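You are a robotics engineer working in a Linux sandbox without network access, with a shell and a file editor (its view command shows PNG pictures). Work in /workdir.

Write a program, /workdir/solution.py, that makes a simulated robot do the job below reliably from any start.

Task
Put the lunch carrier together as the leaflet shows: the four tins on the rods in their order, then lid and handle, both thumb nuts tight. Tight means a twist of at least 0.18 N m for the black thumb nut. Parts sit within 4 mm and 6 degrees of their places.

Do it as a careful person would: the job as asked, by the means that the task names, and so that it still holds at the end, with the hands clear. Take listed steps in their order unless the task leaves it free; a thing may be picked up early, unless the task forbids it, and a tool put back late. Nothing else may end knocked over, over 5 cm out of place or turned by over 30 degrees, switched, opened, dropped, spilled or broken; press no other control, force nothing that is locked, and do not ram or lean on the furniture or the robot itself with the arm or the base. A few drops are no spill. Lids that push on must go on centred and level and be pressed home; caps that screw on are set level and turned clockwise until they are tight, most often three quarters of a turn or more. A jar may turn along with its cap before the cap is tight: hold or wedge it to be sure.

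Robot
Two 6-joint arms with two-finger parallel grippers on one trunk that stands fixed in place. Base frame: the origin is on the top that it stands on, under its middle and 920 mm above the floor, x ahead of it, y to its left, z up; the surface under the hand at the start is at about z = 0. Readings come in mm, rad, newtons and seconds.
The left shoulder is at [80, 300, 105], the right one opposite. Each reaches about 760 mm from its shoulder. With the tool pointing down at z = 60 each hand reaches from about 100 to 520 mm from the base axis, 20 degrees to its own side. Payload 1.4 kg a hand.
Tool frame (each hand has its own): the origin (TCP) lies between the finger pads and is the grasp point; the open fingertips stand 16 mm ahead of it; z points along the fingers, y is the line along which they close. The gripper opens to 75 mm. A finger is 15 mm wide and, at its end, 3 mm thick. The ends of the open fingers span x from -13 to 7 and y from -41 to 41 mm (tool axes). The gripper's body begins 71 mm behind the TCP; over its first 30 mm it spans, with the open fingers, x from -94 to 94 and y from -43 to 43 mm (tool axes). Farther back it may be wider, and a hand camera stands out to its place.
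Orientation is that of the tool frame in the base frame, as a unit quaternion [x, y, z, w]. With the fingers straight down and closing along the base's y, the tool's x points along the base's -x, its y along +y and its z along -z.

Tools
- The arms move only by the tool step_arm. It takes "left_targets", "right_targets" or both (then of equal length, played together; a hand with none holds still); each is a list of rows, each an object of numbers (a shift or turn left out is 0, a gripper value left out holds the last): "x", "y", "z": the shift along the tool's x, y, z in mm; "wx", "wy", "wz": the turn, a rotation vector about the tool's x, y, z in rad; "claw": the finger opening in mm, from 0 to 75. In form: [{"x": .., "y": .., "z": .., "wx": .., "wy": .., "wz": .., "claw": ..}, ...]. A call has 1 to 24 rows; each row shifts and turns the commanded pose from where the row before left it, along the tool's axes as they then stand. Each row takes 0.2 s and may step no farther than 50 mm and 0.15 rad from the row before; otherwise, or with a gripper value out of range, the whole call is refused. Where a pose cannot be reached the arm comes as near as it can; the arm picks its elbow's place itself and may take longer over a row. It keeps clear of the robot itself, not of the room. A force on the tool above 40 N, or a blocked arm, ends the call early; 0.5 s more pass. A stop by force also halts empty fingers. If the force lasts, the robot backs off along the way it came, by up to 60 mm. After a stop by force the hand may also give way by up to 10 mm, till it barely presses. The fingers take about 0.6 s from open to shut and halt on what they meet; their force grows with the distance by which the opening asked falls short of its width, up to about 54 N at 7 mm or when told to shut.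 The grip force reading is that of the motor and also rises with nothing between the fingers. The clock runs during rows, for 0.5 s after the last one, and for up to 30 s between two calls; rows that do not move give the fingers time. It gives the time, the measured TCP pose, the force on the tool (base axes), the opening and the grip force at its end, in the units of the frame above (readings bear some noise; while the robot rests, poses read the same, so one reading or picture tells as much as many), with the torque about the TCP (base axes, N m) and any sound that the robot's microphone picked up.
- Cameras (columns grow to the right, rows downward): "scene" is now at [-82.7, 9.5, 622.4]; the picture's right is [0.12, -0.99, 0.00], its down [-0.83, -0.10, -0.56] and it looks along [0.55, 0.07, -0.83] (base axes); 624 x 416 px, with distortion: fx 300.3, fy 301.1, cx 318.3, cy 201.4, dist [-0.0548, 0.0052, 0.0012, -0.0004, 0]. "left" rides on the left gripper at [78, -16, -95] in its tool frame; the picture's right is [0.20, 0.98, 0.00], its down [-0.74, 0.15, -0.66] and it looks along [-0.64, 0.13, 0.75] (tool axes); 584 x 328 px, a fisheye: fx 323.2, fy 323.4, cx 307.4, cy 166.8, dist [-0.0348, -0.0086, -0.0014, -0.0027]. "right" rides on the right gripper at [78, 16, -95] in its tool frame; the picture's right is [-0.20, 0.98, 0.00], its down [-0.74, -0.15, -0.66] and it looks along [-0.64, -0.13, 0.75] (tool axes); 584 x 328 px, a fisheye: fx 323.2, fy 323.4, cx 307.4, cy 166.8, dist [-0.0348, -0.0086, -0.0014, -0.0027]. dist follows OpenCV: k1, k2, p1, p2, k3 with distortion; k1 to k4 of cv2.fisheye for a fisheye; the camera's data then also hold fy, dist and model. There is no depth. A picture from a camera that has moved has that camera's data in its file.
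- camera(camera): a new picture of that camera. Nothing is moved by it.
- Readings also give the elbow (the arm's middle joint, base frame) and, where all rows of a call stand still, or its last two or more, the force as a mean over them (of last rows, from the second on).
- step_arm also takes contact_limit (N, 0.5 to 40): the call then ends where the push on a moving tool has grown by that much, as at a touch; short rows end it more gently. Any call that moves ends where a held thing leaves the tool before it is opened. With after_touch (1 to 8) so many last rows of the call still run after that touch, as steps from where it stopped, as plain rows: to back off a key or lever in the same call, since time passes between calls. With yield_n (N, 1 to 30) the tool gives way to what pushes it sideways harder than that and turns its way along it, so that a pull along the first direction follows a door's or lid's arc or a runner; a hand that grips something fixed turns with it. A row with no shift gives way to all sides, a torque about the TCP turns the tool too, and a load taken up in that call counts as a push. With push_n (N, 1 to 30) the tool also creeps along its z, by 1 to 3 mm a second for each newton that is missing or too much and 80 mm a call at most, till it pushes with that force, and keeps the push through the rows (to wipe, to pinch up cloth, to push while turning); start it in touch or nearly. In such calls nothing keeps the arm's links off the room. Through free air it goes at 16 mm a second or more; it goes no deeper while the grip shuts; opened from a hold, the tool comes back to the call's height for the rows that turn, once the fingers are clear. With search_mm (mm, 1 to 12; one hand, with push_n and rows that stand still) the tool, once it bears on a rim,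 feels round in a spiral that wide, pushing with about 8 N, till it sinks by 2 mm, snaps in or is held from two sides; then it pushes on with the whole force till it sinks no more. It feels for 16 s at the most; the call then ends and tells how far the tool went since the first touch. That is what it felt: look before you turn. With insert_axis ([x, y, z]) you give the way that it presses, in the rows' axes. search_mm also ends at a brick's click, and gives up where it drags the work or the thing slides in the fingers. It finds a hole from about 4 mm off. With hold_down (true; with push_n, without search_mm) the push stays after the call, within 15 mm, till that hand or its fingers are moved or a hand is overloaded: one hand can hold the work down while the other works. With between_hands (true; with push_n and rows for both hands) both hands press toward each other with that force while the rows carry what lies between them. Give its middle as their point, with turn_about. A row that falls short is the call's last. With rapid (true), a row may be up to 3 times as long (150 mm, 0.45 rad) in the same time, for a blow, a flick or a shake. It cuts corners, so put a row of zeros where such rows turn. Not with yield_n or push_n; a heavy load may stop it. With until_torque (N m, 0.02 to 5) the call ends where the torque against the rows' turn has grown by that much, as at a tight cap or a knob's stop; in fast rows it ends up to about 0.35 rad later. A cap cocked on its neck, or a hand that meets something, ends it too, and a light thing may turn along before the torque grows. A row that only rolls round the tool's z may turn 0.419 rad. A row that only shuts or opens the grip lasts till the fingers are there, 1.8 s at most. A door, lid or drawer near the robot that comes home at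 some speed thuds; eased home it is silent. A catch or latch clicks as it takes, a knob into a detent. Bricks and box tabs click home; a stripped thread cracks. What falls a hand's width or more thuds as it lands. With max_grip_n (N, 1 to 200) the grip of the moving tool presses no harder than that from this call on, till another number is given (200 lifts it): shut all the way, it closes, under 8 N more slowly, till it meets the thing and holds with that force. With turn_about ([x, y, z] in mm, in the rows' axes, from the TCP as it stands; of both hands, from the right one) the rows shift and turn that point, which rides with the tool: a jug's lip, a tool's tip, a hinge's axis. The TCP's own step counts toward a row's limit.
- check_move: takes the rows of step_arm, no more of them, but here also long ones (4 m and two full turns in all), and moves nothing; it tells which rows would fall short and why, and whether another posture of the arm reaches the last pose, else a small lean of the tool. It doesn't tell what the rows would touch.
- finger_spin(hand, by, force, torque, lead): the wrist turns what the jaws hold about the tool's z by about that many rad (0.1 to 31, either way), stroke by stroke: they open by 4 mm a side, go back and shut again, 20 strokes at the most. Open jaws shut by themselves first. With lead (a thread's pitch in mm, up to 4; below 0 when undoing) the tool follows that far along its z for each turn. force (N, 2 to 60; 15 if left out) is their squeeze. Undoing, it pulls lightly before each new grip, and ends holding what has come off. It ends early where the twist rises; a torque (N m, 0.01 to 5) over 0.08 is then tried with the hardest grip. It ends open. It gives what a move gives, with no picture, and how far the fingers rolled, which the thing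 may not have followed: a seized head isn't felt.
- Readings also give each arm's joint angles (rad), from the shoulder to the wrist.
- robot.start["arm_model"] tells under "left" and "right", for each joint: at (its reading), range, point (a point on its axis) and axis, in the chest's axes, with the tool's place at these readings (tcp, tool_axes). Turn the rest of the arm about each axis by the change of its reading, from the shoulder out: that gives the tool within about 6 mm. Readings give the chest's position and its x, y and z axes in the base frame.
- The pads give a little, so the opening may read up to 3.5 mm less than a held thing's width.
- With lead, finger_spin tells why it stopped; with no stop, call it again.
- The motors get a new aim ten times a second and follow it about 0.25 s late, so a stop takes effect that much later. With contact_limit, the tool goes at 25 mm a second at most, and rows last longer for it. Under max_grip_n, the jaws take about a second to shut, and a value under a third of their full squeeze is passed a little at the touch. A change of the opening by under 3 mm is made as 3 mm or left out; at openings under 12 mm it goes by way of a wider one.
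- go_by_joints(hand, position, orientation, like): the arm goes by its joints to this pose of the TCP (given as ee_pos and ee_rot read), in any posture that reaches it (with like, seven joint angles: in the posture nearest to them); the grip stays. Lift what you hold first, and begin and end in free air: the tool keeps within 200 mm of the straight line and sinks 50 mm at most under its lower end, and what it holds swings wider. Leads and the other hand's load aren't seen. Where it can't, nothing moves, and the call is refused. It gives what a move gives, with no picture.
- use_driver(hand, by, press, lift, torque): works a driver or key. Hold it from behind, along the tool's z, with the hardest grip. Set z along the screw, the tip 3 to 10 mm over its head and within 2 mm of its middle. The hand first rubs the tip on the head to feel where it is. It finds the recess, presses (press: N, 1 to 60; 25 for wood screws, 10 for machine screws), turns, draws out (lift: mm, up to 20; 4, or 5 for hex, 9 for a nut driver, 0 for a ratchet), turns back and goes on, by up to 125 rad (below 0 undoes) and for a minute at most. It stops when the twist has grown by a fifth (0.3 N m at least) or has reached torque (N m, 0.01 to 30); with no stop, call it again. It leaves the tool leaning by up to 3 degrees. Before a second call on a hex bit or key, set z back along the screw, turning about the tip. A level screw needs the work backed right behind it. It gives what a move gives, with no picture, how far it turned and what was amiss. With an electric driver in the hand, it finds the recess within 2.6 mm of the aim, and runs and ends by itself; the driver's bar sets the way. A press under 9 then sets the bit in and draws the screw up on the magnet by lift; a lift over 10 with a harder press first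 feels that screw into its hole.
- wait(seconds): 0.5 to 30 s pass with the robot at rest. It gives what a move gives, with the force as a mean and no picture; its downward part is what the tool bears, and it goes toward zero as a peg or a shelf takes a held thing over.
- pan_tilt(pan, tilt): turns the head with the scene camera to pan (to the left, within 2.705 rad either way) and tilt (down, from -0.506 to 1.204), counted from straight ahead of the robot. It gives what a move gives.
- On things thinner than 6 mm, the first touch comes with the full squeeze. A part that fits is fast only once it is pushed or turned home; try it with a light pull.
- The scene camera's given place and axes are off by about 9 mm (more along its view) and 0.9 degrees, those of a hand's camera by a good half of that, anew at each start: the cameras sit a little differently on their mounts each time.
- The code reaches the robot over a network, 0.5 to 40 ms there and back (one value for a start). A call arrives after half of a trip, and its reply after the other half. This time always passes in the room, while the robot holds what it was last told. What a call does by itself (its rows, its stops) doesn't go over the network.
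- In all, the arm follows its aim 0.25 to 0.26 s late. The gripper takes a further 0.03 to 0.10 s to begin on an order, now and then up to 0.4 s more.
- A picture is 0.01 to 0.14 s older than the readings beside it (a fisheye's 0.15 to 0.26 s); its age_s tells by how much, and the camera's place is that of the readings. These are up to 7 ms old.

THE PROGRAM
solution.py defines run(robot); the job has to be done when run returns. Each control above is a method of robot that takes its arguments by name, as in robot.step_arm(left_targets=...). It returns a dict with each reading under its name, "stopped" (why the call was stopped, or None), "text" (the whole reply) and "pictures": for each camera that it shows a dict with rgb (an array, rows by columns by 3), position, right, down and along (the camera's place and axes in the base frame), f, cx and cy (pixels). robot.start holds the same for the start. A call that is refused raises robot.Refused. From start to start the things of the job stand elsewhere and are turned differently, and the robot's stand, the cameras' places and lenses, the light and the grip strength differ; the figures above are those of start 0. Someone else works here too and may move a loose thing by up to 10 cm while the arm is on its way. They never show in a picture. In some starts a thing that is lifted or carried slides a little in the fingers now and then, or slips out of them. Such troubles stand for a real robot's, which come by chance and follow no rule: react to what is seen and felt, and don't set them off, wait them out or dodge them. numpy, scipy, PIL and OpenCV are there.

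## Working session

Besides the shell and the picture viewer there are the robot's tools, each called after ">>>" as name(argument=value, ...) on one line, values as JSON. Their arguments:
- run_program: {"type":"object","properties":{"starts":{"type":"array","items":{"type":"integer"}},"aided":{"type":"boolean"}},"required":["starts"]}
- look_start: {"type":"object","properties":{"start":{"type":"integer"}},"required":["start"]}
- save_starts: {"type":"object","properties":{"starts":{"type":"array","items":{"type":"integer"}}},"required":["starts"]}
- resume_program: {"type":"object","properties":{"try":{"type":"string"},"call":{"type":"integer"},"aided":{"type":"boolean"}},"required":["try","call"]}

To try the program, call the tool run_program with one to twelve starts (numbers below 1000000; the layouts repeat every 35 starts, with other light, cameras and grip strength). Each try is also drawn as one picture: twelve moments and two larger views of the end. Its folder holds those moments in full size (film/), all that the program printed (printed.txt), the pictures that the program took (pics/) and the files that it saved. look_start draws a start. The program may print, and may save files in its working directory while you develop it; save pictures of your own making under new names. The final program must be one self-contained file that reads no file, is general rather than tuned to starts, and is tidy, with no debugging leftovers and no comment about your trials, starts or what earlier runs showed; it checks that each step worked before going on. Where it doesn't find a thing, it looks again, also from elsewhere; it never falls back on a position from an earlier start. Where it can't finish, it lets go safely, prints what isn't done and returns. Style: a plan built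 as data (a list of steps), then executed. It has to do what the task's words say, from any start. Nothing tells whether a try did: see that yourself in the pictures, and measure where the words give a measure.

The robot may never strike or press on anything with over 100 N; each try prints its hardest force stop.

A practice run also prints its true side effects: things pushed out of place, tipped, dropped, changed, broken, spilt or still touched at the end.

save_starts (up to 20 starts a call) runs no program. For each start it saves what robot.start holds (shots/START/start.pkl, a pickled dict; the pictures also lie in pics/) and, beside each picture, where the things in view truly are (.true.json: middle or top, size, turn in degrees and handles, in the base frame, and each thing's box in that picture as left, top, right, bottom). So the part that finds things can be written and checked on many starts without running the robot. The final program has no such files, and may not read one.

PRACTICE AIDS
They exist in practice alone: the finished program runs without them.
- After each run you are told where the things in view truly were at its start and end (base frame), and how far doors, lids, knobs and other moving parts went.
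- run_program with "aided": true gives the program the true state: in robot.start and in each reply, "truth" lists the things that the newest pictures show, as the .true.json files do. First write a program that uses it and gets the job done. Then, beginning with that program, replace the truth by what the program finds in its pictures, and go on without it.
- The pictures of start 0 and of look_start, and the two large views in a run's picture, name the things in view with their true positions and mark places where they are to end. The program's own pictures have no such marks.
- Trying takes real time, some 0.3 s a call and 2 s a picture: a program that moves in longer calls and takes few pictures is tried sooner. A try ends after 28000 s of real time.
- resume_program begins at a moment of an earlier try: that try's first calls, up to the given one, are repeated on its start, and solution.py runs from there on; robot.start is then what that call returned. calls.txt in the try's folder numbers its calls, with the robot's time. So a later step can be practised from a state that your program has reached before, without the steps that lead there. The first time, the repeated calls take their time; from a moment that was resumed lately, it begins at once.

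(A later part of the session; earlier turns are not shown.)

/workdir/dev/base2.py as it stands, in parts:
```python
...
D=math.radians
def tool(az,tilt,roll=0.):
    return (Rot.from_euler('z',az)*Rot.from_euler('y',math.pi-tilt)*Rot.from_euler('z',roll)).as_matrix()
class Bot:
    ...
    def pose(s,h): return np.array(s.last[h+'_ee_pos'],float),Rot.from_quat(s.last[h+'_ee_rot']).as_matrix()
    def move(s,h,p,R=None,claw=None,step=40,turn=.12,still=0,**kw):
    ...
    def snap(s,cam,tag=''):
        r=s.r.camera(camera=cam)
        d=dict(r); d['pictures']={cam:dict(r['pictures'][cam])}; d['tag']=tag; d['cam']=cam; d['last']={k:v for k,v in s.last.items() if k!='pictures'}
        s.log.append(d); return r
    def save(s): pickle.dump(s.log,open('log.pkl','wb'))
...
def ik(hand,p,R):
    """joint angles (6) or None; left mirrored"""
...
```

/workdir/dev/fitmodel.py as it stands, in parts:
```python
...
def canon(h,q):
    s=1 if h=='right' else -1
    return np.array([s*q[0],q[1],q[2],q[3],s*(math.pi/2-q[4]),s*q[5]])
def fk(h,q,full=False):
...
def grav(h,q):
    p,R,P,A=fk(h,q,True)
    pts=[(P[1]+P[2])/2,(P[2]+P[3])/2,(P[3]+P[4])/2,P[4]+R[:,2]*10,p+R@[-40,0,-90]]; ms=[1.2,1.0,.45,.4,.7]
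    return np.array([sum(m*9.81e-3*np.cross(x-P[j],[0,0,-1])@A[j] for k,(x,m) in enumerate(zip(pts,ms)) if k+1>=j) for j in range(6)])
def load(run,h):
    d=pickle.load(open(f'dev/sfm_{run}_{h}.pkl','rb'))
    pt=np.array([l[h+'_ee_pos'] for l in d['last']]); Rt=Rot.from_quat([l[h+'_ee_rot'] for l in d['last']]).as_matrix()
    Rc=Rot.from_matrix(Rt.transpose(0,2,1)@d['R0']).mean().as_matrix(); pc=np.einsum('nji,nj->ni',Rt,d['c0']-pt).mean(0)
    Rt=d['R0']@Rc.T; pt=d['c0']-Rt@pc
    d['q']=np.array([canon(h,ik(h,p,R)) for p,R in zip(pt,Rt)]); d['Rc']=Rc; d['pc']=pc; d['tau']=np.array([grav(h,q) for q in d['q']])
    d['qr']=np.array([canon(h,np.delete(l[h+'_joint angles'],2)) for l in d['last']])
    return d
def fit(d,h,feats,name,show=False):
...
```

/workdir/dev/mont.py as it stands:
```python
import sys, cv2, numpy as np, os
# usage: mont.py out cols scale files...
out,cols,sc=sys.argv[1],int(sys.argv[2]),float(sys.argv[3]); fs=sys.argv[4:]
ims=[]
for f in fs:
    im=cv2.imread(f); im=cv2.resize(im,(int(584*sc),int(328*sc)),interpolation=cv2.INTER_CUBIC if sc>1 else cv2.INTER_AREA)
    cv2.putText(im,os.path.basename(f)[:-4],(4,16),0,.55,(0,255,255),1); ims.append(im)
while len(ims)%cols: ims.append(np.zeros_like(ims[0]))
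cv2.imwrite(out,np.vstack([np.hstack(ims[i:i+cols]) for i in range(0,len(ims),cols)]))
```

```bash
cd /workdir; cat > dev/fm3.py <<'E'
from fitmodel import *
import cv2
def jac(h,q):
    p,R,P,A=fk(h,q,True); return np.vstack([np.cross(A,p-P).T,A.T])
data=[]
for run in ('005_start3','005_start5','005_start42'):
    for h in ('left','right'):
        d=load(run,h); one=np.ones(len(d['q']))
        pc=np.array([78,-16 if h=='left' else 16,-95.])
        T=[fk(h,q) for q in d['qr']]; pf=np.array([t[0] for t in T]); Rf=np.array([t[1] for t in T])
        off=(d['c0']-pf-Rf@pc).mean(0); Rt=d['R0']@d['Rc'].T; pt=d['c0']-off-Rt@pc
        d['q']=np.array([canon(h,ik(h,p,R)) for p,R in zip(pt,Rt)]); d['pc']=pc
        print('dq',np.degrees((d['q']-d['qr']).std(0)))
        W=np.array([np.r_[np.array(l[h+'_mean force'])/1000,l[h+'_torque']] for l in d['last']])
        tq=np.array([jac(h,q).T@w for q,w in zip(d['q'],W)]); print('tq',tq.std(0))
        off=[(j,one) for j in range(1,6)]; gr=[(j,d['tau'][:,j]) for j in range(1,5)]
        x,a,b=fit(d,h,off+gr,'base')
        fit(d,h,off+gr+[(j,tq[:,j]) for j in range(6)],'tq')
        fit(d,h,off+gr+[(j,np.tanh(tq[:,j]/(.3 if j<3 else .05))) for j in range(6)]+[(j,np.tanh(d['tau'][:,j]/(.3 if j<3 else .05))) for j in (1,3,4,5)],'sign')
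        for i in range(len(one)):
            if d['cnt'][i]>100:
                q=d['q'][i]; p,R,P,A=fk(h,q,True); c=p+R@pc
                J=np.vstack([np.cross(A,c-P).T/.3,A.T/.0005]); dq=np.linalg.lstsq(J,np.r_[b[i]/.3,a[i]/.0005])[0]
                data.append(np.r_[np.degrees(dq),tq[i],d['tau'][i]])
data=np.array(data); im=np.full((600,1800,3),255,np.uint8)
for j in range(6):
    for r in range(2):
        x=data[:,6+6*r+j]; x=(x-x.mean()*r)/(np.abs(x-x.mean()*r).max()+1e-6)
        cv2.rectangle(im,(300*j,300*r),(300*j+300,300*r+300),(0,0,0))
        for u,v in zip(x,data[:,j]): cv2.circle(im,(int(300*j+150+140*u),int(300*r+150-v*300)),2,(200,0,0),-1)
cv2.imwrite('dev/m1.png',im)
E
python3 dev/fm3.py
```

```text
dq [0.05 0.06 0.06 0.06 0.05 0.05]
tq [0.32 0.56 1.44 0.98 0.12 0.16]
  base       rot rms deg [0.12 0.06 0.13] pos [0.61 0.77 0.47] cam [-0.08  0.09 -0.06] [-5.01  4.44  1.69] 
          par [ 0.42  0.03 -2.12 -3.52  4.91  0.05  0.07  0.25  1.14]
  tq         rot rms deg [0.12 0.06 0.13] pos [0.62 0.76 0.47] cam [-0.08  0.1  -0.06] [-4.98  4.43  1.62] 
          par [ 0.42  0.12 -2.14 -3.51  4.9   0.05  0.06  0.24  1.12  0.03 -0.01 -0.01 -0.01  0.13  0.12]
  sign       rot rms deg [0.09 0.07 0.12] pos [0.55 0.75 0.4 ] cam [-0.08  0.09 -0.06] [-4.94  4.41  1.74] 
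          par [ 0.07  0.13 -2.2  -3.54  4.91  0.05  0.05  0.22  0.48  0.02 -0.02  0.01 -0.01  0.02  0.    0.35  0.11  0.14  0.24]
dq [0.05 0.04 0.05 0.05 0.04 0.05]
tq [0.53 0.57 1.62 1.14 0.14 0.14]
  base       rot rms deg [0.06 0.06 0.12] pos [0.58 0.72 0.43] cam [ 0.04 -0.16 -0.11] [-1.13  3.78  5.86] 
          par [ 0.21 -0.22 -0.4  -1.43  1.31  0.04  0.06  0.29  1.04]
  tq         rot rms deg [0.06 0.05 0.12] pos [0.58 0.69 0.41] cam [ 0.03 -0.16 -0.11] [-1.11  3.78  5.8 ] 
          par [ 0.21 -0.11 -0.4  -1.43  1.32  0.04  0.04  0.28  1.08  0.08  0.01 -0.02 -0.    0.1  -0.14]
  sign       rot rms deg [0.05 0.06 0.11] pos [0.57 0.7  0.42] cam [ 0.02 -0.16 -0.11] [-1.06  3.82  5.92] 
          par [ 0.17  0.09 -0.67 -1.41  1.29  0.05  0.01  0.3   0.53  0.05 -0.02 -0.01 -0.01  0.02 -0.04  0.05  0.24  0.12  0.15]
dq [0.04 0.04 0.07 0.07 0.06 0.05]
tq [0.48 0.59 1.58 1.06 0.12 0.15]
  base       rot rms deg [0.11 0.12 0.15] pos [0.86 1.   0.81] cam [-0.   -0.21  0.05] [ 0.13 -1.91  0.82] 
          par [-0.35 -0.94 -4.17 -3.01 -1.71  0.05  0.14  0.16  0.98]
  tq         rot rms deg [0.11 0.12 0.14] pos [0.86 0.99 0.8 ] cam [ 0.01 -0.19  0.05] [ 0.16 -1.94  0.73] 
          par [-0.37 -0.51 -4.26 -3.01 -1.72  0.05  0.07  0.19  0.98  0.06 -0.03  0.   -0.02  0.15  0.03]
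  sign       rot rms deg [0.1  0.12 0.14] pos [0.76 0.98 0.68] cam [-0.01 -0.23  0.05] [ 0.21 -1.91  0.79] 
          par [-0.78 -0.5  -4.23 -3.03 -1.72  0.04  0.07  0.24  0.25  0.04 -0.02  0.02 -0.02  0.01  0.    0.47 -0.04  0.17  0.22]
dq [0.05 0.05 0.07 0.06 0.07 0.05]
tq [0.47 0.54 1.45 1.01 0.16 0.16]
  base       rot rms deg [0.07 0.06 0.13] pos [0.74 0.87 0.61] cam [ 0.11  0.02 -0.11] [6.61 2.8  1.34] 
          par [ 0.72 -0.63  0.56 -2.35 -2.17  0.04  0.1   0.25  1.07]
  tq         rot rms deg [0.07 0.05 0.13] pos [0.73 0.75 0.61] cam [ 0.11  0.03 -0.11] [6.64 2.8  1.24] 
          par [ 0.73 -0.58  0.55 -2.35 -2.16  0.04  0.09  0.26  1.12  0.12  0.03 -0.02 -0.    0.06  0.07]
  sign       rot rms deg [0.06 0.05 0.13] pos [0.69 0.78 0.62] cam [ 0.09  0.02 -0.11] [6.71 2.84 1.3 ] 
          par [ 0.64 -0.13  0.63 -2.34 -2.18  0.04  0.04  0.31  0.73  0.11 -0.02  0.01 -0.02  0.01 -0.    0.1  -0.21  0.1   0.12]
dq [0.04 0.05 0.05 0.05 0.04 0.05]
tq [0.42 0.47 1.37 0.97 0.14 0.13]
  base       rot rms deg [0.07 0.08 0.14] pos [0.57 0.69 0.49] cam [-0.8  -0.25  0.09] [ 1.46 -3.49 -3.44] 
          par [ 0.39 -0.67  0.23 -0.43 -1.38  0.03  0.14  0.27  0.94]
  tq         rot rms deg [0.07 0.08 0.13] pos [0.54 0.67 0.48] cam [-0.8  -0.23  0.09] [ 1.52 -3.59 -3.5 ] 
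          par [ 0.4  -0.61  0.17 -0.42 -1.38  0.03  0.13  0.28  0.94  0.16 -0.02 -0.01  0.01  0.15 -0.02]
  sign       rot rms deg [0.06 0.04 0.12] pos [0.55 0.67 0.44] cam [-0.83 -0.24  0.09] [ 1.63 -3.6  -3.41] 
          par [ 0.16 -0.58  0.14 -0.4  -1.37  0.03  0.13  0.16  0.69  0.12 -0.01 -0.01  0.01  0.02 -0.    0.3   0.09  0.06  0.23]
dq [0.05 0.05 0.07 0.05 0.04 0.04]
tq [0.44 0.57 1.53 1.08 0.15 0.15]
  base       rot rms deg [0.08 0.07 0.12] pos [0.69 0.88 0.85] cam [-0.41 -0.65  0.04] [-2.09 -0.82  1.93] 
          par [ 0.31 -0.84  2.94 -0.64  1.49  0.03  0.08  0.19  0.82]
  tq         rot rms deg [0.08 0.07 0.11] pos [0.7  0.85 0.83] cam [-0.4  -0.64  0.04] [-2.05 -0.84  1.95] 
          par [ 0.32 -0.86  2.94 -0.63  1.49  0.03  0.08  0.21  0.85  0.06  0.02 -0.02 -0.    0.05 -0.11]
  sign       rot rms deg [0.06 0.07 0.11] pos [0.71 0.86 0.84] cam [-0.42 -0.65  0.04] [-2.04 -0.79  2.01] 
          par [ 0.37 -0.89  2.12 -0.64  1.48  0.04  0.08  0.14  0.46  0.04 -0.01 -0.02 -0.01  0.01 -0.03 -0.04  0.9   0.1   0.12]
```

View /workdir/dev/m1.png

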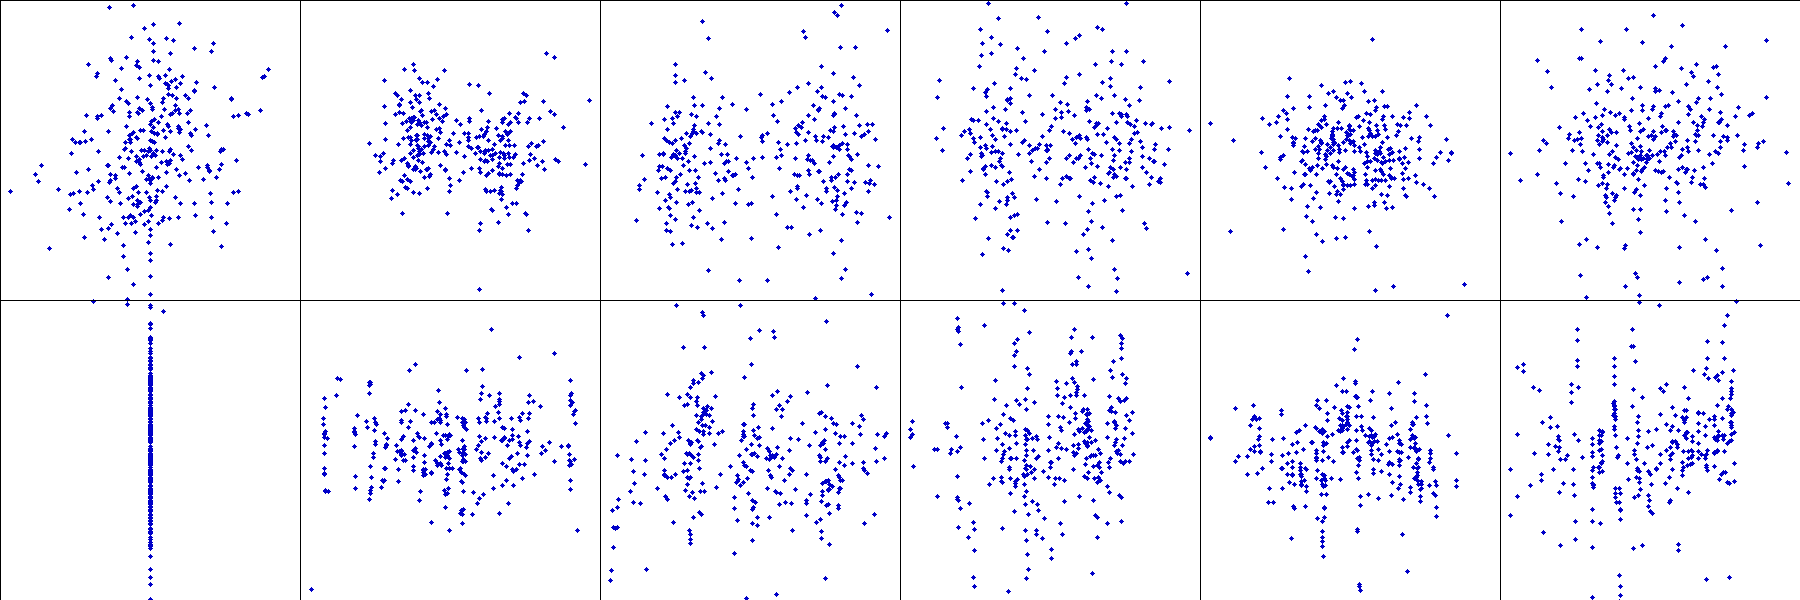

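```bash
cd /workdir; cat > dev/par.py <<'E'
import numpy as np
# offsets (deg) from the SfM fit, for experiments only
OFF={3:{'left':[0,.42,.03,-2.12,-3.52,4.91],'right':[0,.21,-.22,-.4,-1.43,1.31]}}
K=np.array([0,.05,.07,.25,1.1,0])
E
(cat dev/base2.py; sed -n '/^def grav/,/^def load/p' dev/fitmodel.py | head -n -1; cat dev/par.py) > dev/base3.py; cat >> dev/base3.py <<'E'
def nom(h,p,R):
    q=canon(h,ik(h,np.array(p,float),R)); return fk(h,q-np.radians(OFF[3][h]+K*grav(h,q)))
def go(b,h,p,R,**kw):
    r=b.move(h,*nom(h,p,R),**kw); print('     open',r[h+'_opening'],'grip',r[h+'_gripper_force'],'T',r[h+'_torque'], [l for l in r['text'].split('\n') if not l.startswith(('left_','right_','chest','head','time','left joints','right joints'))]); return r
def th(b,name):
    return [t for t in b.last['truth'] if name in t['name']]
E
cat dev/base3.py > solution.py; cat >> solution.py <<'E'
def run(robot):
    b=Bot(robot); h='left'
    T={t['name']:t for t in robot.start['truth']}
    go(b,h,[390,297,150],tool(0,D(10)))
    go(b,'right',[390,-297,150],tool(0,D(10)))
    go(b,'right',[300,-60,150],tool(D(65),D(35)))
    # red tin: lean along lug axis
    t=T['red stew tin']; c=np.array([*t['centre'][:2],0]); a=D(t['yaw']+180-30)
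    R=tool(a,D(35)); side=np.array([math.sin(a),-math.cos(a),0])
    g=c+59*side+[0,0,52]
    go(b,h,g+[0,0,100],R,claw=24); go(b,h,g+[0,0,30],R,still=4); b.snap(h)
    go(b,h,g,R,step=8,still=3); b.snap(h)
    go(b,h,g,R,claw=0,still=6); b.snap(h); b.snap('right')
    go(b,h,g+[0,0,60],R,step=10,still=5); b.snap(h); r=b.snap('right'); print([x for x in r['truth'] if 'red' in x['name']])
    go(b,h,g+[0,0,200],R,step=20,still=5); b.snap(h); r=b.snap('right'); print([x for x in r['truth'] if 'red' in x['name']])
    R2=tool(D(-10),D(35))
    go(b,h,[250,270,260],R2,step=20,still=5); b.snap(h); r=b.snap('right'); print([x for x in r['truth'] if 'red' in x['name']])
    go(b,h,[250,130,200],tool(D(-40),D(35)),step=20,still=5); b.snap(h); r=b.snap('right'); print([x for x in r['truth'] if 'red' in x['name']])
    go(b,h,[250,270,260],R2,step=20)
    go(b,h,g+[0,0,200],R,step=20); go(b,h,g+[0,0,20],R,step=20); go(b,h,g-[0,0,12],R,step=3,contact_limit=6); print(b.last['text'])
    b.cmd[h]=b.pose(h)
    b.move(h,*b.cmd[h],claw=24,still=4); b.snap(h)
    go(b,h,g+[0,0,120],R,step=20)
    # frame: near rod
    t=T['lunch carrier frame']; c=np.array([*t['centre'][:2],0]); u=np.array([math.cos(D(t['yaw'])),math.sin(D(t['yaw'])),0]); rod=c+80*u
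    R=tool(D(-55),D(45))
    go(b,h,[250,200,130],R,claw=50)
    go(b,h,rod+[-30,45,90],R,still=3); b.snap(h)
    go(b,h,rod+[0,0,70],R,step=10,still=3); b.snap(h)
    go(b,h,rod+[0,0,70],R,claw=0,still=6); b.snap(h)
    go(b,h,rod+[0,0,85],R,step=5,still=4); b.snap(h); r=b.snap('right'); print([x for x in r['truth'] if 'frame' in x['name']])
    R=tool(D(-10),D(45))
    go(b,h,rod+[-100,60,85],R,step=10,turn=.06,still=4); b.snap(h); r=b.snap('right'); print([x for x in r['truth'] if 'frame' in x['name']])
    go(b,h,rod+[-100,60,69],R,step=4,still=4); r=b.snap('right'); print([x for x in r['truth'] if 'frame' in x['name']])
    go(b,h,rod+[-100,60,69],R,claw=50,still=4)
    go(b,h,rod+[-150,70,120],R,step=10); b.snap(h)
    b.save()
E
```

```text
(no output)
```

>>> run_program(starts=[3], aided=true)

```text
start 3: the program ran to its end; ended at 61 s after 48 calls; force stops 0; side effects: none; picture: runs/007_start3/film.png
truly, at the start (base frame, mm): lunch carrier frame middle [400.0, 87.0, 111.0], turned -151.0 degrees; blue bean tin middle [486.0, 464.0, 30.0], turned -100.0 degrees; white rice tin middle [312.0, -276.0, 30.0], turned -93.0 degrees; red stew tin middle [274.0, 504.0, 30.0], turned -103.0 degrees; green salad tin middle [355.0, 356.0, 30.0], turned -101.0 degrees; lunch carrier lid middle [492.0, -277.0, 20.0], turned -87.0 degrees; carrying handle middle [478.0, -112.0, 36.0], turned 0.0 degrees; black thumb nut middle [338.0, -98.0, 13.0], turned 90.0 degrees; black thumb nut middle [288.0, -156.0, 13.0], turned 90.0 degrees; carrier parts tray middle [412.0, -217.0, 7.0], turned -90.0 degrees; food tin tray middle [367.0, 420.0, 7.0], turned -101.0 degrees; leaflet middle [736.0, -169.0, 133.0], turned -85.0 degrees
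truly, at the end (base frame, mm): lunch carrier frame middle [396.0, 79.0, 111.0], turned -142.0 degrees; blue bean tin middle [486.0, 464.0, 30.0], turned -100.0 degrees; white rice tin middle [312.0, -276.0, 30.0], turned -93.0 degrees; red stew tin middle [261.0, 505.0, 32.0], turned -100.0 degrees; green salad tin middle [355.0, 356.0, 30.0], turned -101.0 degrees; lunch carrier lid middle [492.0, -277.0, 20.0], turned -87.0 degrees; carrying handle middle [478.0, -112.0, 36.0], turned 0.0 degrees; black thumb nut middle [338.0, -98.0, 13.0], turned 90.0 degrees; black thumb nut middle [288.0, -156.0, 13.0], turned 90.0 degrees; carrier parts tray middle [412.0, -217.0, 7.0], turned -90.0 degrees; food tin tray middle [367.0, 420.0, 7.0], turned -101.0 degrees
.321, -0.365]
right_elbow: [52.0, -306.8, 367.0]
left joints allow a turn about the tool's z of: [2.618, -1.745]
chest position: [-0.0, 0.1, 105.2]
chest axes: [[1.0, 0.0, 0.0], [0.0, 1.0, 0.0], [0.0, 0.0, 1.0]]
head pan, tilt: [0.267, 0.984]
stopped in row 8 (left hand): the force on the tool changed by as much as was asked; the commanded pose now lies on the row's line, as far along as the tool got
left to [305.4 464.6  57.3] err [0. 0. 0.] [ 0.01  0.05 -0.15] F [0.4, 0.0, -0.1] None t 36.5
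left to [308.41 466.79 175.59] err [0.29 2.41 1.01] [ 0.26 -0.59  0.35] F [-1.8, -1.6, -2.7] None t 38.4
     open 23.8 grip 0.0 T [0.05, -0.06, 0.1] []
left to [244.97 207.4  128.13] err [-1.37  3.1   0.57] [0.32 0.85 1.33] F [0.7, -0.3, 2.6] None t 42.0
     open 49.5 grip 0.0 T [0.04, 0.12, 0.1] []
left to [300.01 100.86  90.6 ] err [-2.91  1.44  0.2 ] [ 0.28  0.42 -0.86] F [-1.7, 2.0, -1.8] None t 43.9
     open 49.5 grip 0.1 T [0.08, 0.08, -0.07] []
left to [330.93  55.56  71.68] err [-4.83  1.54 -1.28] [ 0.67  0.63 -0.94] F [-3.8, 4.2, 0.3] None t 46.2
     open 49.5 grip 0.2 T [-0.1, -0.1, -0.14] []
left to [330.93  55.56  71.68] err [-5.03 -2.06  0.32] [-0.15  0.34 -1.6 ] F [-4.2, 1.8, -0.5] None t 48.6
     open 0.0 grip 45.2 T [0.16, -0.23, -0.08] []
left to [330.73  55.72  86.75] err [-5.53 -1.32 -1.55] [-0.12  0.5  -1.48] F [-1.5, -3.0, -4.0] None t 50.7
     open 0.0 grip 45.3 T [0.13, -0.23, -0.08] []
[{'name': 'lunch carrier frame', 'centre': [396.0, 80.0, 111.0], 'size': [186.0, 132.0, 222.0], 'yaw': -142.0, 'tilt': 0, 'foot_top_z': [0.0, 223.0]}]
left to [235.42 115.66  91.  ] err [-1.02 -0.56  0.6 ] [-0.03  0.21 -0.83] F [1.0, -0.3, -3.5] None t 54.6
     open 0.0 grip 44.7 T [-0.04, 0.07, -0.1] []
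[{'name': 'lunch carrier frame', 'centre': [396.0, 79.0, 111.0], 'size': [186.0, 132.0, 222.0], 'yaw': -142.0, 'tilt': 0, 'foot_top_z': [0.0, 222.0]}]
left to [235.53 115.43  74.95] err [-1.73  0.77  0.95] [ 0.44  0.44 -0.75] F [0.5, 1.1, 3.0] None t 57.0
     open 0.0 grip 45.3 T [0.08, 0.05, -0.09] []
[{'name': 'lunch carrier frame', 'centre': [396.0, 79.0, 111.0], 'size': [186.0, 132.0, 222.0], 'yaw': -142.0, 'tilt': 0, 'foot_top_z': [0.0, 222.0]}]
left to [235.53 115.43  74.95] err [-1.43  1.07  0.95] [ 0.44  0.44 -0.75] F [0.6, 0.2, 0.7] None t 59.0
     open 49.5 grip 0.1 T [0.06, 0.12, -0.06] []
left to [187.72 124.47 127.3 ] err [-2.22 -2.47  0.2 ] [-0.2   0.5  -0.76] F [2.3, 0.3, -3.0] None t 61.1
     open 49.5 grip 0.1 T [-0.07, 0.05, -0.09] []
```

```bash
cd /workdir; R=$(ls -d runs/* | tail -1); grep -v -e '^left_' -e '^right_' -e ^chest $R/printed.txt | cut -c1-190 | head -50;  python3 dev/mont.py dev/m1.png 4 0.82 $(ls $R/pics/*.png | tail -n +4)
```

```text
left to [382.26 303.53 156.1 ] err [-4.46 -0.73 -0.8 ] [-0.79  1.03 -1.09] F [4.1, 0.5, 2.2] None t 0.9
     open 74.9 grip 0.1 T [-0.06, 0.07, -0.04] []
right to [ 388.6  -293.87  153.75] err [-4.8  -1.93 -1.45] [-0.47  1.55 -0.66] F [5.4, 0.4, 2.9] None t 1.9
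     open 74.9 grip 0.1 T [-0.05, 0.06, -0.02] []
right to [297.38 -57.59 153.96] err [-2.08 -3.41  0.44] [-0.85  0.59 -1.09] F [2.9, 1.6, 3.4] None t 4.6
     open 74.9 grip 0.1 T [-0.14, 0.04, -0.05] []
left to [308.74 466.98 155.62] err [-2.14 -0.98 -0.92] [-0.61  0.8  -0.81] F [3.1, 2.3, 3.2] None t 6.9
     open 24.2 grip 0.1 T [-0.06, 0.06, -0.06] []
left to [309.84 467.59  85.55] err [-1.44 -0.29  1.35] [-0.31  0.37 -0.65] F [0.4, 0.1, 2.5] None t 8.6
     open 24.2 grip 0.0 T [-0.08, 0.08, -0.07] []
left to [310.28 467.83  55.43] err [-1.68 -1.23  0.57] [-0.31  0.36 -0.65] F [-0.5, 0.0, 2.1] None t 10.6
     open 24.2 grip 0.1 T [-0.08, 0.1, -0.06] []
left to [310.28 467.83  55.43] err [ 1.62 -1.23  1.17] [-0.44 -0.51 -0.57] F [1.1, -1.6, 3.6] None t 12.7
     open 3.5 grip 58.3 T [-0.11, 0.28, -0.02] []
left to [309.38 467.33 115.61] err [-3.48 -3.33 -5.21] [-1.2   0.79 -0.17] F [-0.1, 0.0, -7.7] None t 15.7
     open 3.5 grip 59.0 T [-0.03, -0.16, 0.0] []
[{'name': 'red stew tin', 'centre': [263.0, 504.0, 80.0], 'size': [178.0, 122.0, 52.0], 'yaw': -101.0, 'tilt': 3, 'foot_top_z': [48.0, 111.0]}]
left to [307.08 466.05 255.29] err [-4.08 -5.05 -4.49] [-1.09  0.57 -0.2 ] F [-3.9, -1.3, -9.4] None t 18.6
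     open 3.5 grip 59.1 T [-0.04, -0.18, -0.01] []
[{'name': 'red stew tin', 'centre': [260.0, 502.0, 221.0], 'size': [178.0, 122.0, 52.0], 'yaw': -100.0, 'tilt': 3, 'foot_top_z': [189.0, 253.0]}]
left to [242.89 277.57 260.1 ] err [-5.89 -1.97 -2.6 ] [-0.87  1.02 -0.22] F [2.4, -0.8, 0.2] None t 22.2
     open 3.5 grip 58.8 T [-0.2, -0.01, -0.05] []
[{'name': 'red stew tin', 'centre': [245.0, 327.0, 229.0], 'size': [178.0, 122.0, 52.0], 'yaw': -157.0, 'tilt': 3, 'foot_top_z': [197.0, 260.0]}]
left to [249.15 139.57 201.67] err [-8.55  4.23 -4.87] [0.57 2.24 0.65] F [-0.1, 0.4, -0.9] None t 25.4
     open 3.5 grip 58.9 T [-0.08, 0.25, 0.1] []
[{'name': 'red stew tin', 'centre': [271.0, 182.0, 166.0], 'size': [178.0, 122.0, 52.0], 'yaw': 174.0, 'tilt': 3, 'foot_top_z': [135.0, 198.0]}]
left to [242.89 277.57 260.1 ] err [-5.09 -1.67 -3.3 ] [-0.79  1.38  0.76] F [-0.5, 0.6, -7.6] None t 27.8
     open 3.5 grip 59.1 T [-0.21, -0.07, 0.04] []
left to [307.08 466.05 255.29] err [-5.28 -7.25 -6.09] [-2.13  1.31 -1.45] F [-4.2, -0.8, -7.6] None t 30.3
     open 3.5 grip 59.2 T [-0.25, -0.05, -0.06] []
left to [309.99 467.67  75.51] err [-8.79 -9.07 -4.21] [-2.54  1.93 -0.67] F [-1.4, 0.1, -1.1] None t 32.7
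     open 3.5 grip 59.1 T [-0.22, -0.06, -0.07] []
left to [310.44 467.92  43.36] err [-5.04 -3.32 13.94] [-0.64  1.13  0.08] F [-1.7, -3.8, -0.5] stopped in row 8 (left hand): the force on the tool changed by as much as was asked; the comma
     open 3.5 grip 58.7 T [0.18, 0.17, 0.17] ["stopped in row 8 (left hand): the force on the tool changed by as much as was asked; the commanded pose now lies on the row's line, as far alon
time_s: 34.8
left joints allow a turn about the tool's z of: [2.618, -1.745]
head pan, tilt: [0.267, 0.984]
stopped in row 8 (left hand): the force on the tool changed by as much as was asked; the commanded pose now lies on the row's line, as far along as the tool got
left to [305.4 464.6  57.3] err [0. 0. 0.] [ 0.01  0.05 -0.15] F [0.4, 0.0, -0.1] None t 36.5
left to [308.41 466.79 175.59] err [0.29 2.41 1.01] [ 0.26 -0.59  0.35] F [-1.8, -1.6, -2.7] None t 38.4
     open 23.8 grip 0.0 T [0.05, -0.06, 0.1] []
left to [244.97 207.4  128.13] err [-1.37  3.1   0.57] [0.32 0.85 1.33] F [0.7, -0.3, 2.6] None t 42.0
     open 49.5 grip 0.0 T [0.04, 0.12, 0.1] []
left to [300.01 100.86  90.6 ] err [-2.91  1.44  0.2 ] [ 0.28  0.42 -0.86] F [-1.7, 2.0, -1.8] None t 43.9
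     open 49.5 grip 0.1 T [0.08, 0.08, -0.07] []
left to [330.93  55.56  71.68] err [-4.83  1.54 -1.28] [ 0.67  0.63 -0.94] F [-3.8, 4.2, 0.3] None t 46.2
     open 49.5 grip 0.2 T [-0.1, -0.1, -0.14] []
left to [330.93  55.56  71.68] err [-5.03 -2.06  0.32] [-0.15  0.34 -1.6 ] F [-4.2, 1.8, -0.5] None t 48.6
     open 0.0 grip 45.2 T [0.16, -0.23, -0.08] []
left to [330.73  55.72  86.75] err [-5.53 -1.32 -1.55] [-0.12  0.5  -1.48] F [-1.5, -3.0, -4.0] None t 50.7
```

View /workdir/dev/m1.png

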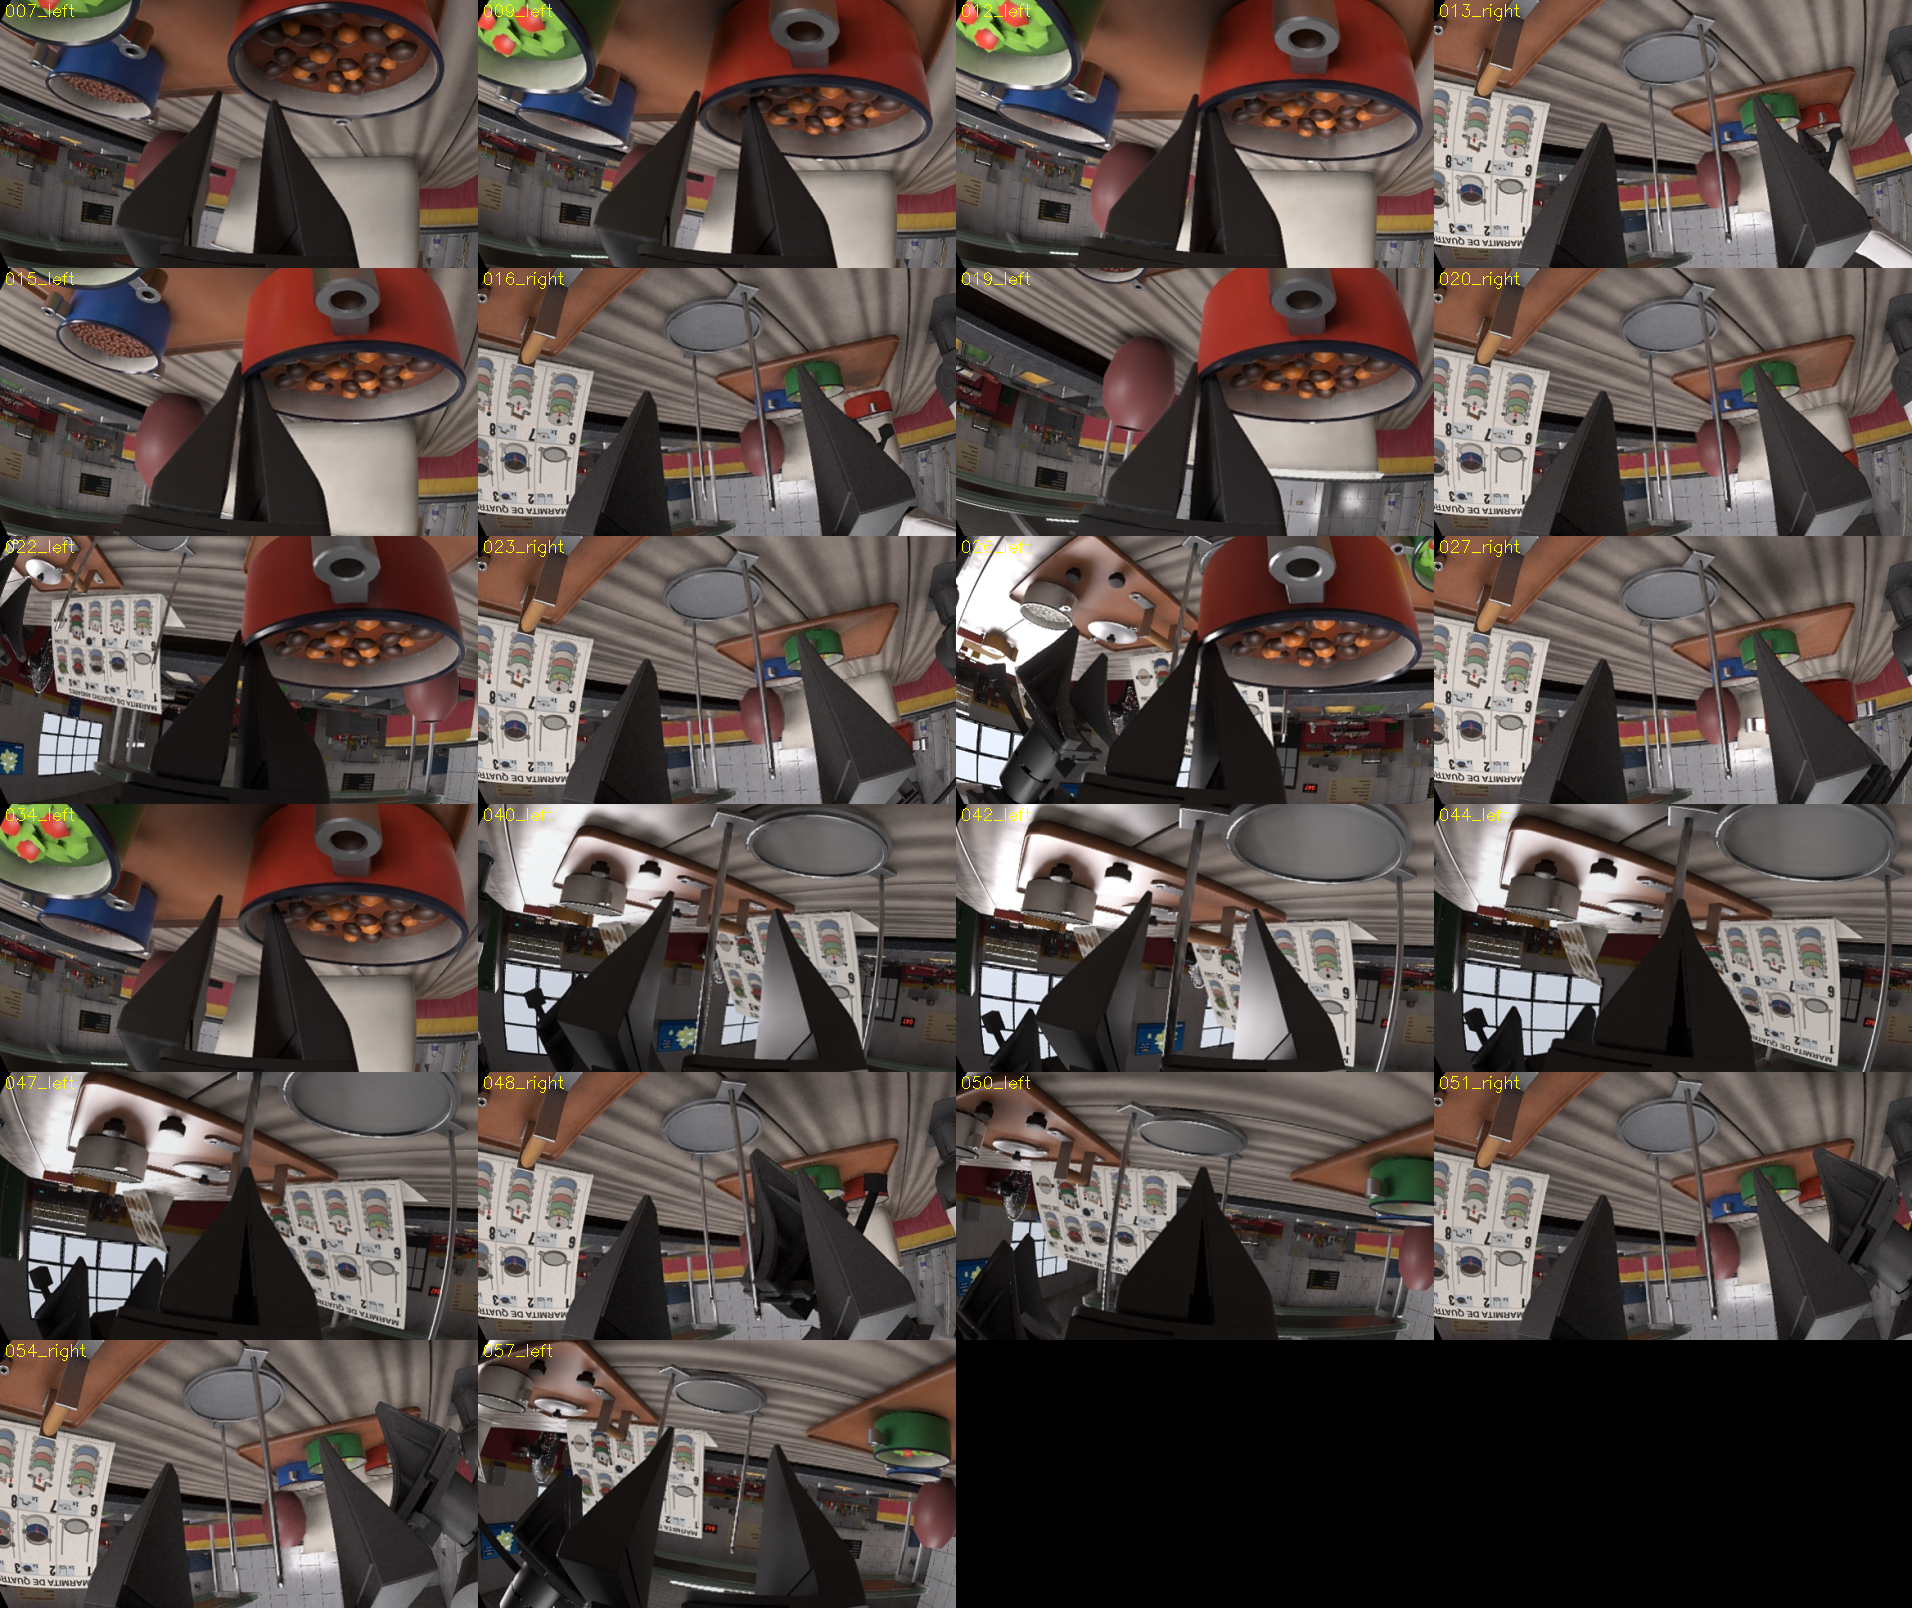

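```bash
cd /workdir; cat dev/base3.py > solution.py; cat >> solution.py <<'E'
def run(robot):
    b=Bot(robot); h='left'
    T={t['name']:t for t in robot.start['truth']}
    go(b,h,[390,297,150],tool(0,D(10)))
    go(b,'right',[390,-297,150],tool(0,D(10)))
    go(b,'right',[260,-110,170],tool(D(75),D(35)),claw=0)
    t=T['lunch carrier frame']; c=np.array([*t['centre'][:2],0]); u=np.array([math.cos(D(t['yaw'])),math.sin(D(t['yaw'])),0]); rod=c+80*u
    R=tool(D(-55),D(62))
    go(b,h,[250,200,130],tool(D(-40),D(55)),claw=50)
    go(b,h,rod+[-30,45,80],R,still=3); b.snap(h)
    go(b,h,rod+[-3,4,70],R,step=10,still=3); b.snap(h)
    go(b,h,rod+[-3,4,70],R,claw=0,still=6); b.snap(h)
    go(b,h,rod+[0,0,85],R,step=5,still=4); b.snap(h); r=b.snap('right'); print([x for x in r['truth'] if 'frame' in x['name']])
    R=tool(D(-15),D(62))
    go(b,h,rod+[60,-10,85],R,step=10,turn=.06,still=4); b.snap(h); r=b.snap('right'); print([x for x in r['truth'] if 'frame' in x['name']])
    go(b,h,rod+[60,-10,69],R,step=4,still=4); r=b.snap('right'); print([x for x in r['truth'] if 'frame' in x['name']])
    go(b,h,rod+[60,-10,69],R,claw=50,still=4)
    go(b,h,rod+[0,20,90],R,step=10); b.snap(h)
    go(b,h,[250,200,130],tool(D(-30),D(40)),claw=0)
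    go(b,'right',[170,-110,150],tool(D(70),D(45),D(0)),claw=75)
    for az,ti,ro,cl,p in ((-30,30,0,0,[240,150,100]),(-30,30,0,75,[240,150,100]),(-30,30,90,75,[220,120,100]),(-30,30,90,0,[220,120,100]),(-30,30,-90,0,[240,190,100]),(-30,30,45,0,[240,150,100]),(-30,30,-45,0,[240,170,100]),(-30,40,0,0,[330,210,60])):
        go(b,h,p,tool(D(az),D(ti),D(ro)),claw=cl,still=8); b.snap('right','shape'); b.snap('scene','shape')
    b.save(); print('\n'*2000)
E
```

```text
(no output)
```

>>> run_program(starts=[3], aided=true)

```text
start 3: the program ran to its end; ended at 55 s after 49 calls; force stops 0; side effects: none; picture: runs/008_start3/film.png
truly, at the start (base frame, mm): lunch carrier frame middle [400.0, 87.0, 111.0], turned -151.0 degrees; blue bean tin middle [486.0, 464.0, 30.0], turned -100.0 degrees; white rice tin middle [312.0, -276.0, 30.0], turned -93.0 degrees; red stew tin middle [274.0, 504.0, 30.0], turned -103.0 degrees; green salad tin middle [355.0, 356.0, 30.0], turned -101.0 degrees; lunch carrier lid middle [492.0, -277.0, 20.0], turned -87.0 degrees; carrying handle middle [478.0, -112.0, 36.0], turned 0.0 degrees; black thumb nut middle [338.0, -98.0, 13.0], turned 90.0 degrees; black thumb nut middle [288.0, -156.0, 13.0], turned 90.0 degrees; carrier parts tray middle [412.0, -217.0, 7.0], turned -90.0 degrees; food tin tray middle [367.0, 420.0, 7.0], turned -101.0 degrees; leaflet middle [736.0, -169.0, 133.0], turned -85.0 degrees
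truly, at the end (base frame, mm): lunch carrier frame middle [463.0, 112.0, 111.0], turned -128.0 degrees; blue bean tin middle [486.0, 464.0, 30.0], turned -100.0 degrees; white rice tin middle [312.0, -276.0, 30.0], turned -93.0 degrees; red stew tin middle [274.0, 504.0, 30.0], turned -103.0 degrees; green salad tin middle [355.0, 356.0, 30.0], turned -101.0 degrees; lunch carrier lid middle [492.0, -277.0, 20.0], turned -87.0 degrees; carrying handle middle [478.0, -112.0, 36.0], turned 0.0 degrees; black thumb nut middle [338.0, -98.0, 13.0], turned 90.0 degrees; black thumb nut middle [288.0, -156.0, 13.0], turned 90.0 degrees; carrier parts tray middle [412.0, -217.0, 7.0], turned -90.0 degrees; food tin tray middle [367.0, 420.0, 7.0], turned -101.0 degrees
 0.105 rad)']
left to [240.16 160.67 103.51] err [ 0.04 -0.17  3.99] [ 46.78 -17.89 -90.69] F [0.9, -1.7, 1.7] None t 46.9
     open 0.0 grip 42.0 T [-0.1, 0.02, 0.08] []
left to [241.08 177.83 100.92] err [ 12.72 -17.13  12.68] [ 48.23 -17.23 -91.98] F [-1.5, 2.3, -2.0] None t 51.9
     open 0.0 grip 42.5 T [0.09, -0.05, -0.06] []
left to [327.09 217.24  60.72] err [ -16.79 -134.94   19.08] [ 47.67 -16.46 -90.87] F [-3.7, 2.8, -0.6] None t 55.4
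     open 0.0 grip 41.8 T [0.07, -0.01, 0.08] []
```

```bash
cd /workdir; R=$(ls -d runs/* | tail -1); grep -v -e '^left_' -e '^right_' -e ^chest $R/printed.txt | cut -c1-190 | sed -n 7,27p;  python3 dev/mont.py dev/m1.png 4 0.82 $(ls $R/pics/*.png | tail -n 16)
```

```text
left to [247.5  206.94 127.97] err [ 9.1  10.56  1.43] [1.45 4.55 4.2 ] F [0.3, 0.7, 3.1] None t 7.1
     open 49.9 grip 0.1 T [0.04, 0.09, 0.12] ["left hand out of reach, approached as far as the arm can: row 9 (row 9: the arm would meet the robot's body; short by 15.0 mm and 0.087 rad)"]
left to [301.85  99.14  78.9 ] err [13.65 15.26 -5.3 ] [2.02 3.38 3.4 ] F [0.7, 0.9, 3.8] None t 9.0
     open 49.9 grip 0.0 T [0.13, 0.02, 0.01] []
left to [329.51  57.99  69.77] err [11.89 16.51 -8.67] [1.91 3.85 2.58] F [-3.7, 4.2, 0.1] None t 11.4
     open 49.9 grip 0.1 T [0.03, 0.09, -0.1] []
left to [329.51  57.99  69.77] err [ 2.19  8.31 -8.67] [ 0.27  5.99 -0.02] F [-1.4, -2.0, 2.1] None t 13.7
     open 5.5 grip 58.9 T [0.06, -0.04, -0.1] []
left to [332.37  54.11  85.03] err [  6.23  13.69 -14.73] [1.61 5.99 1.46] F [-2.3, -0.4, -6.7] None t 15.9
     open 5.1 grip 59.0 T [-0.02, -0.14, -0.09] []
[{'name': 'lunch carrier frame', 'centre': [413.0, 93.0, 115.0], 'size': [186.0, 132.0, 222.0], 'yaw': -151.0, 'tilt': 3, 'foot_top_z': [0.0, 231.0]}]
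left to [392.    45.87  90.01] err [  7.6   11.43 -19.01] [1.22 6.34 0.03] F [-3.6, 1.6, -4.1] None t 19.6
     open 5.1 grip 58.1 T [-0.14, 0.1, -0.21] []
[{'name': 'lunch carrier frame', 'centre': [461.0, 113.0, 114.0], 'size': [186.0, 132.0, 222.0], 'yaw': -130.0, 'tilt': 2, 'foot_top_z': [0.0, 227.0]}]
left to [392.17  45.69  73.89] err [11.53 10.51 -9.79] [0.24 4.54 0.79] F [-6.0, -0.3, 6.7] None t 22.0
     open 5.1 grip 58.8 T [0.09, 0.03, -0.12] []
[{'name': 'lunch carrier frame', 'centre': [463.0, 112.0, 111.0], 'size': [186.0, 132.0, 222.0], 'yaw': -128.0, 'tilt': 0, 'foot_top_z': [0.0, 222.0]}]
left to [392.17  45.69  73.89] err [ 14.93  17.41 -10.29] [1.16 3.89 2.73] F [-0.3, -0.6, 1.7] None t 23.9
     open 50.3 grip 0.1 T [-0.01, 0.08, -0.07] []
left to [332.49  75.97  94.39] err [17.71 10.63 -3.39] [0.82 3.19 2.27] F [3.8, -3.8, 0.3] None t 25.9
     open 50.3 grip 0.0 T [-0.03, -0.05, -0.1] []
```

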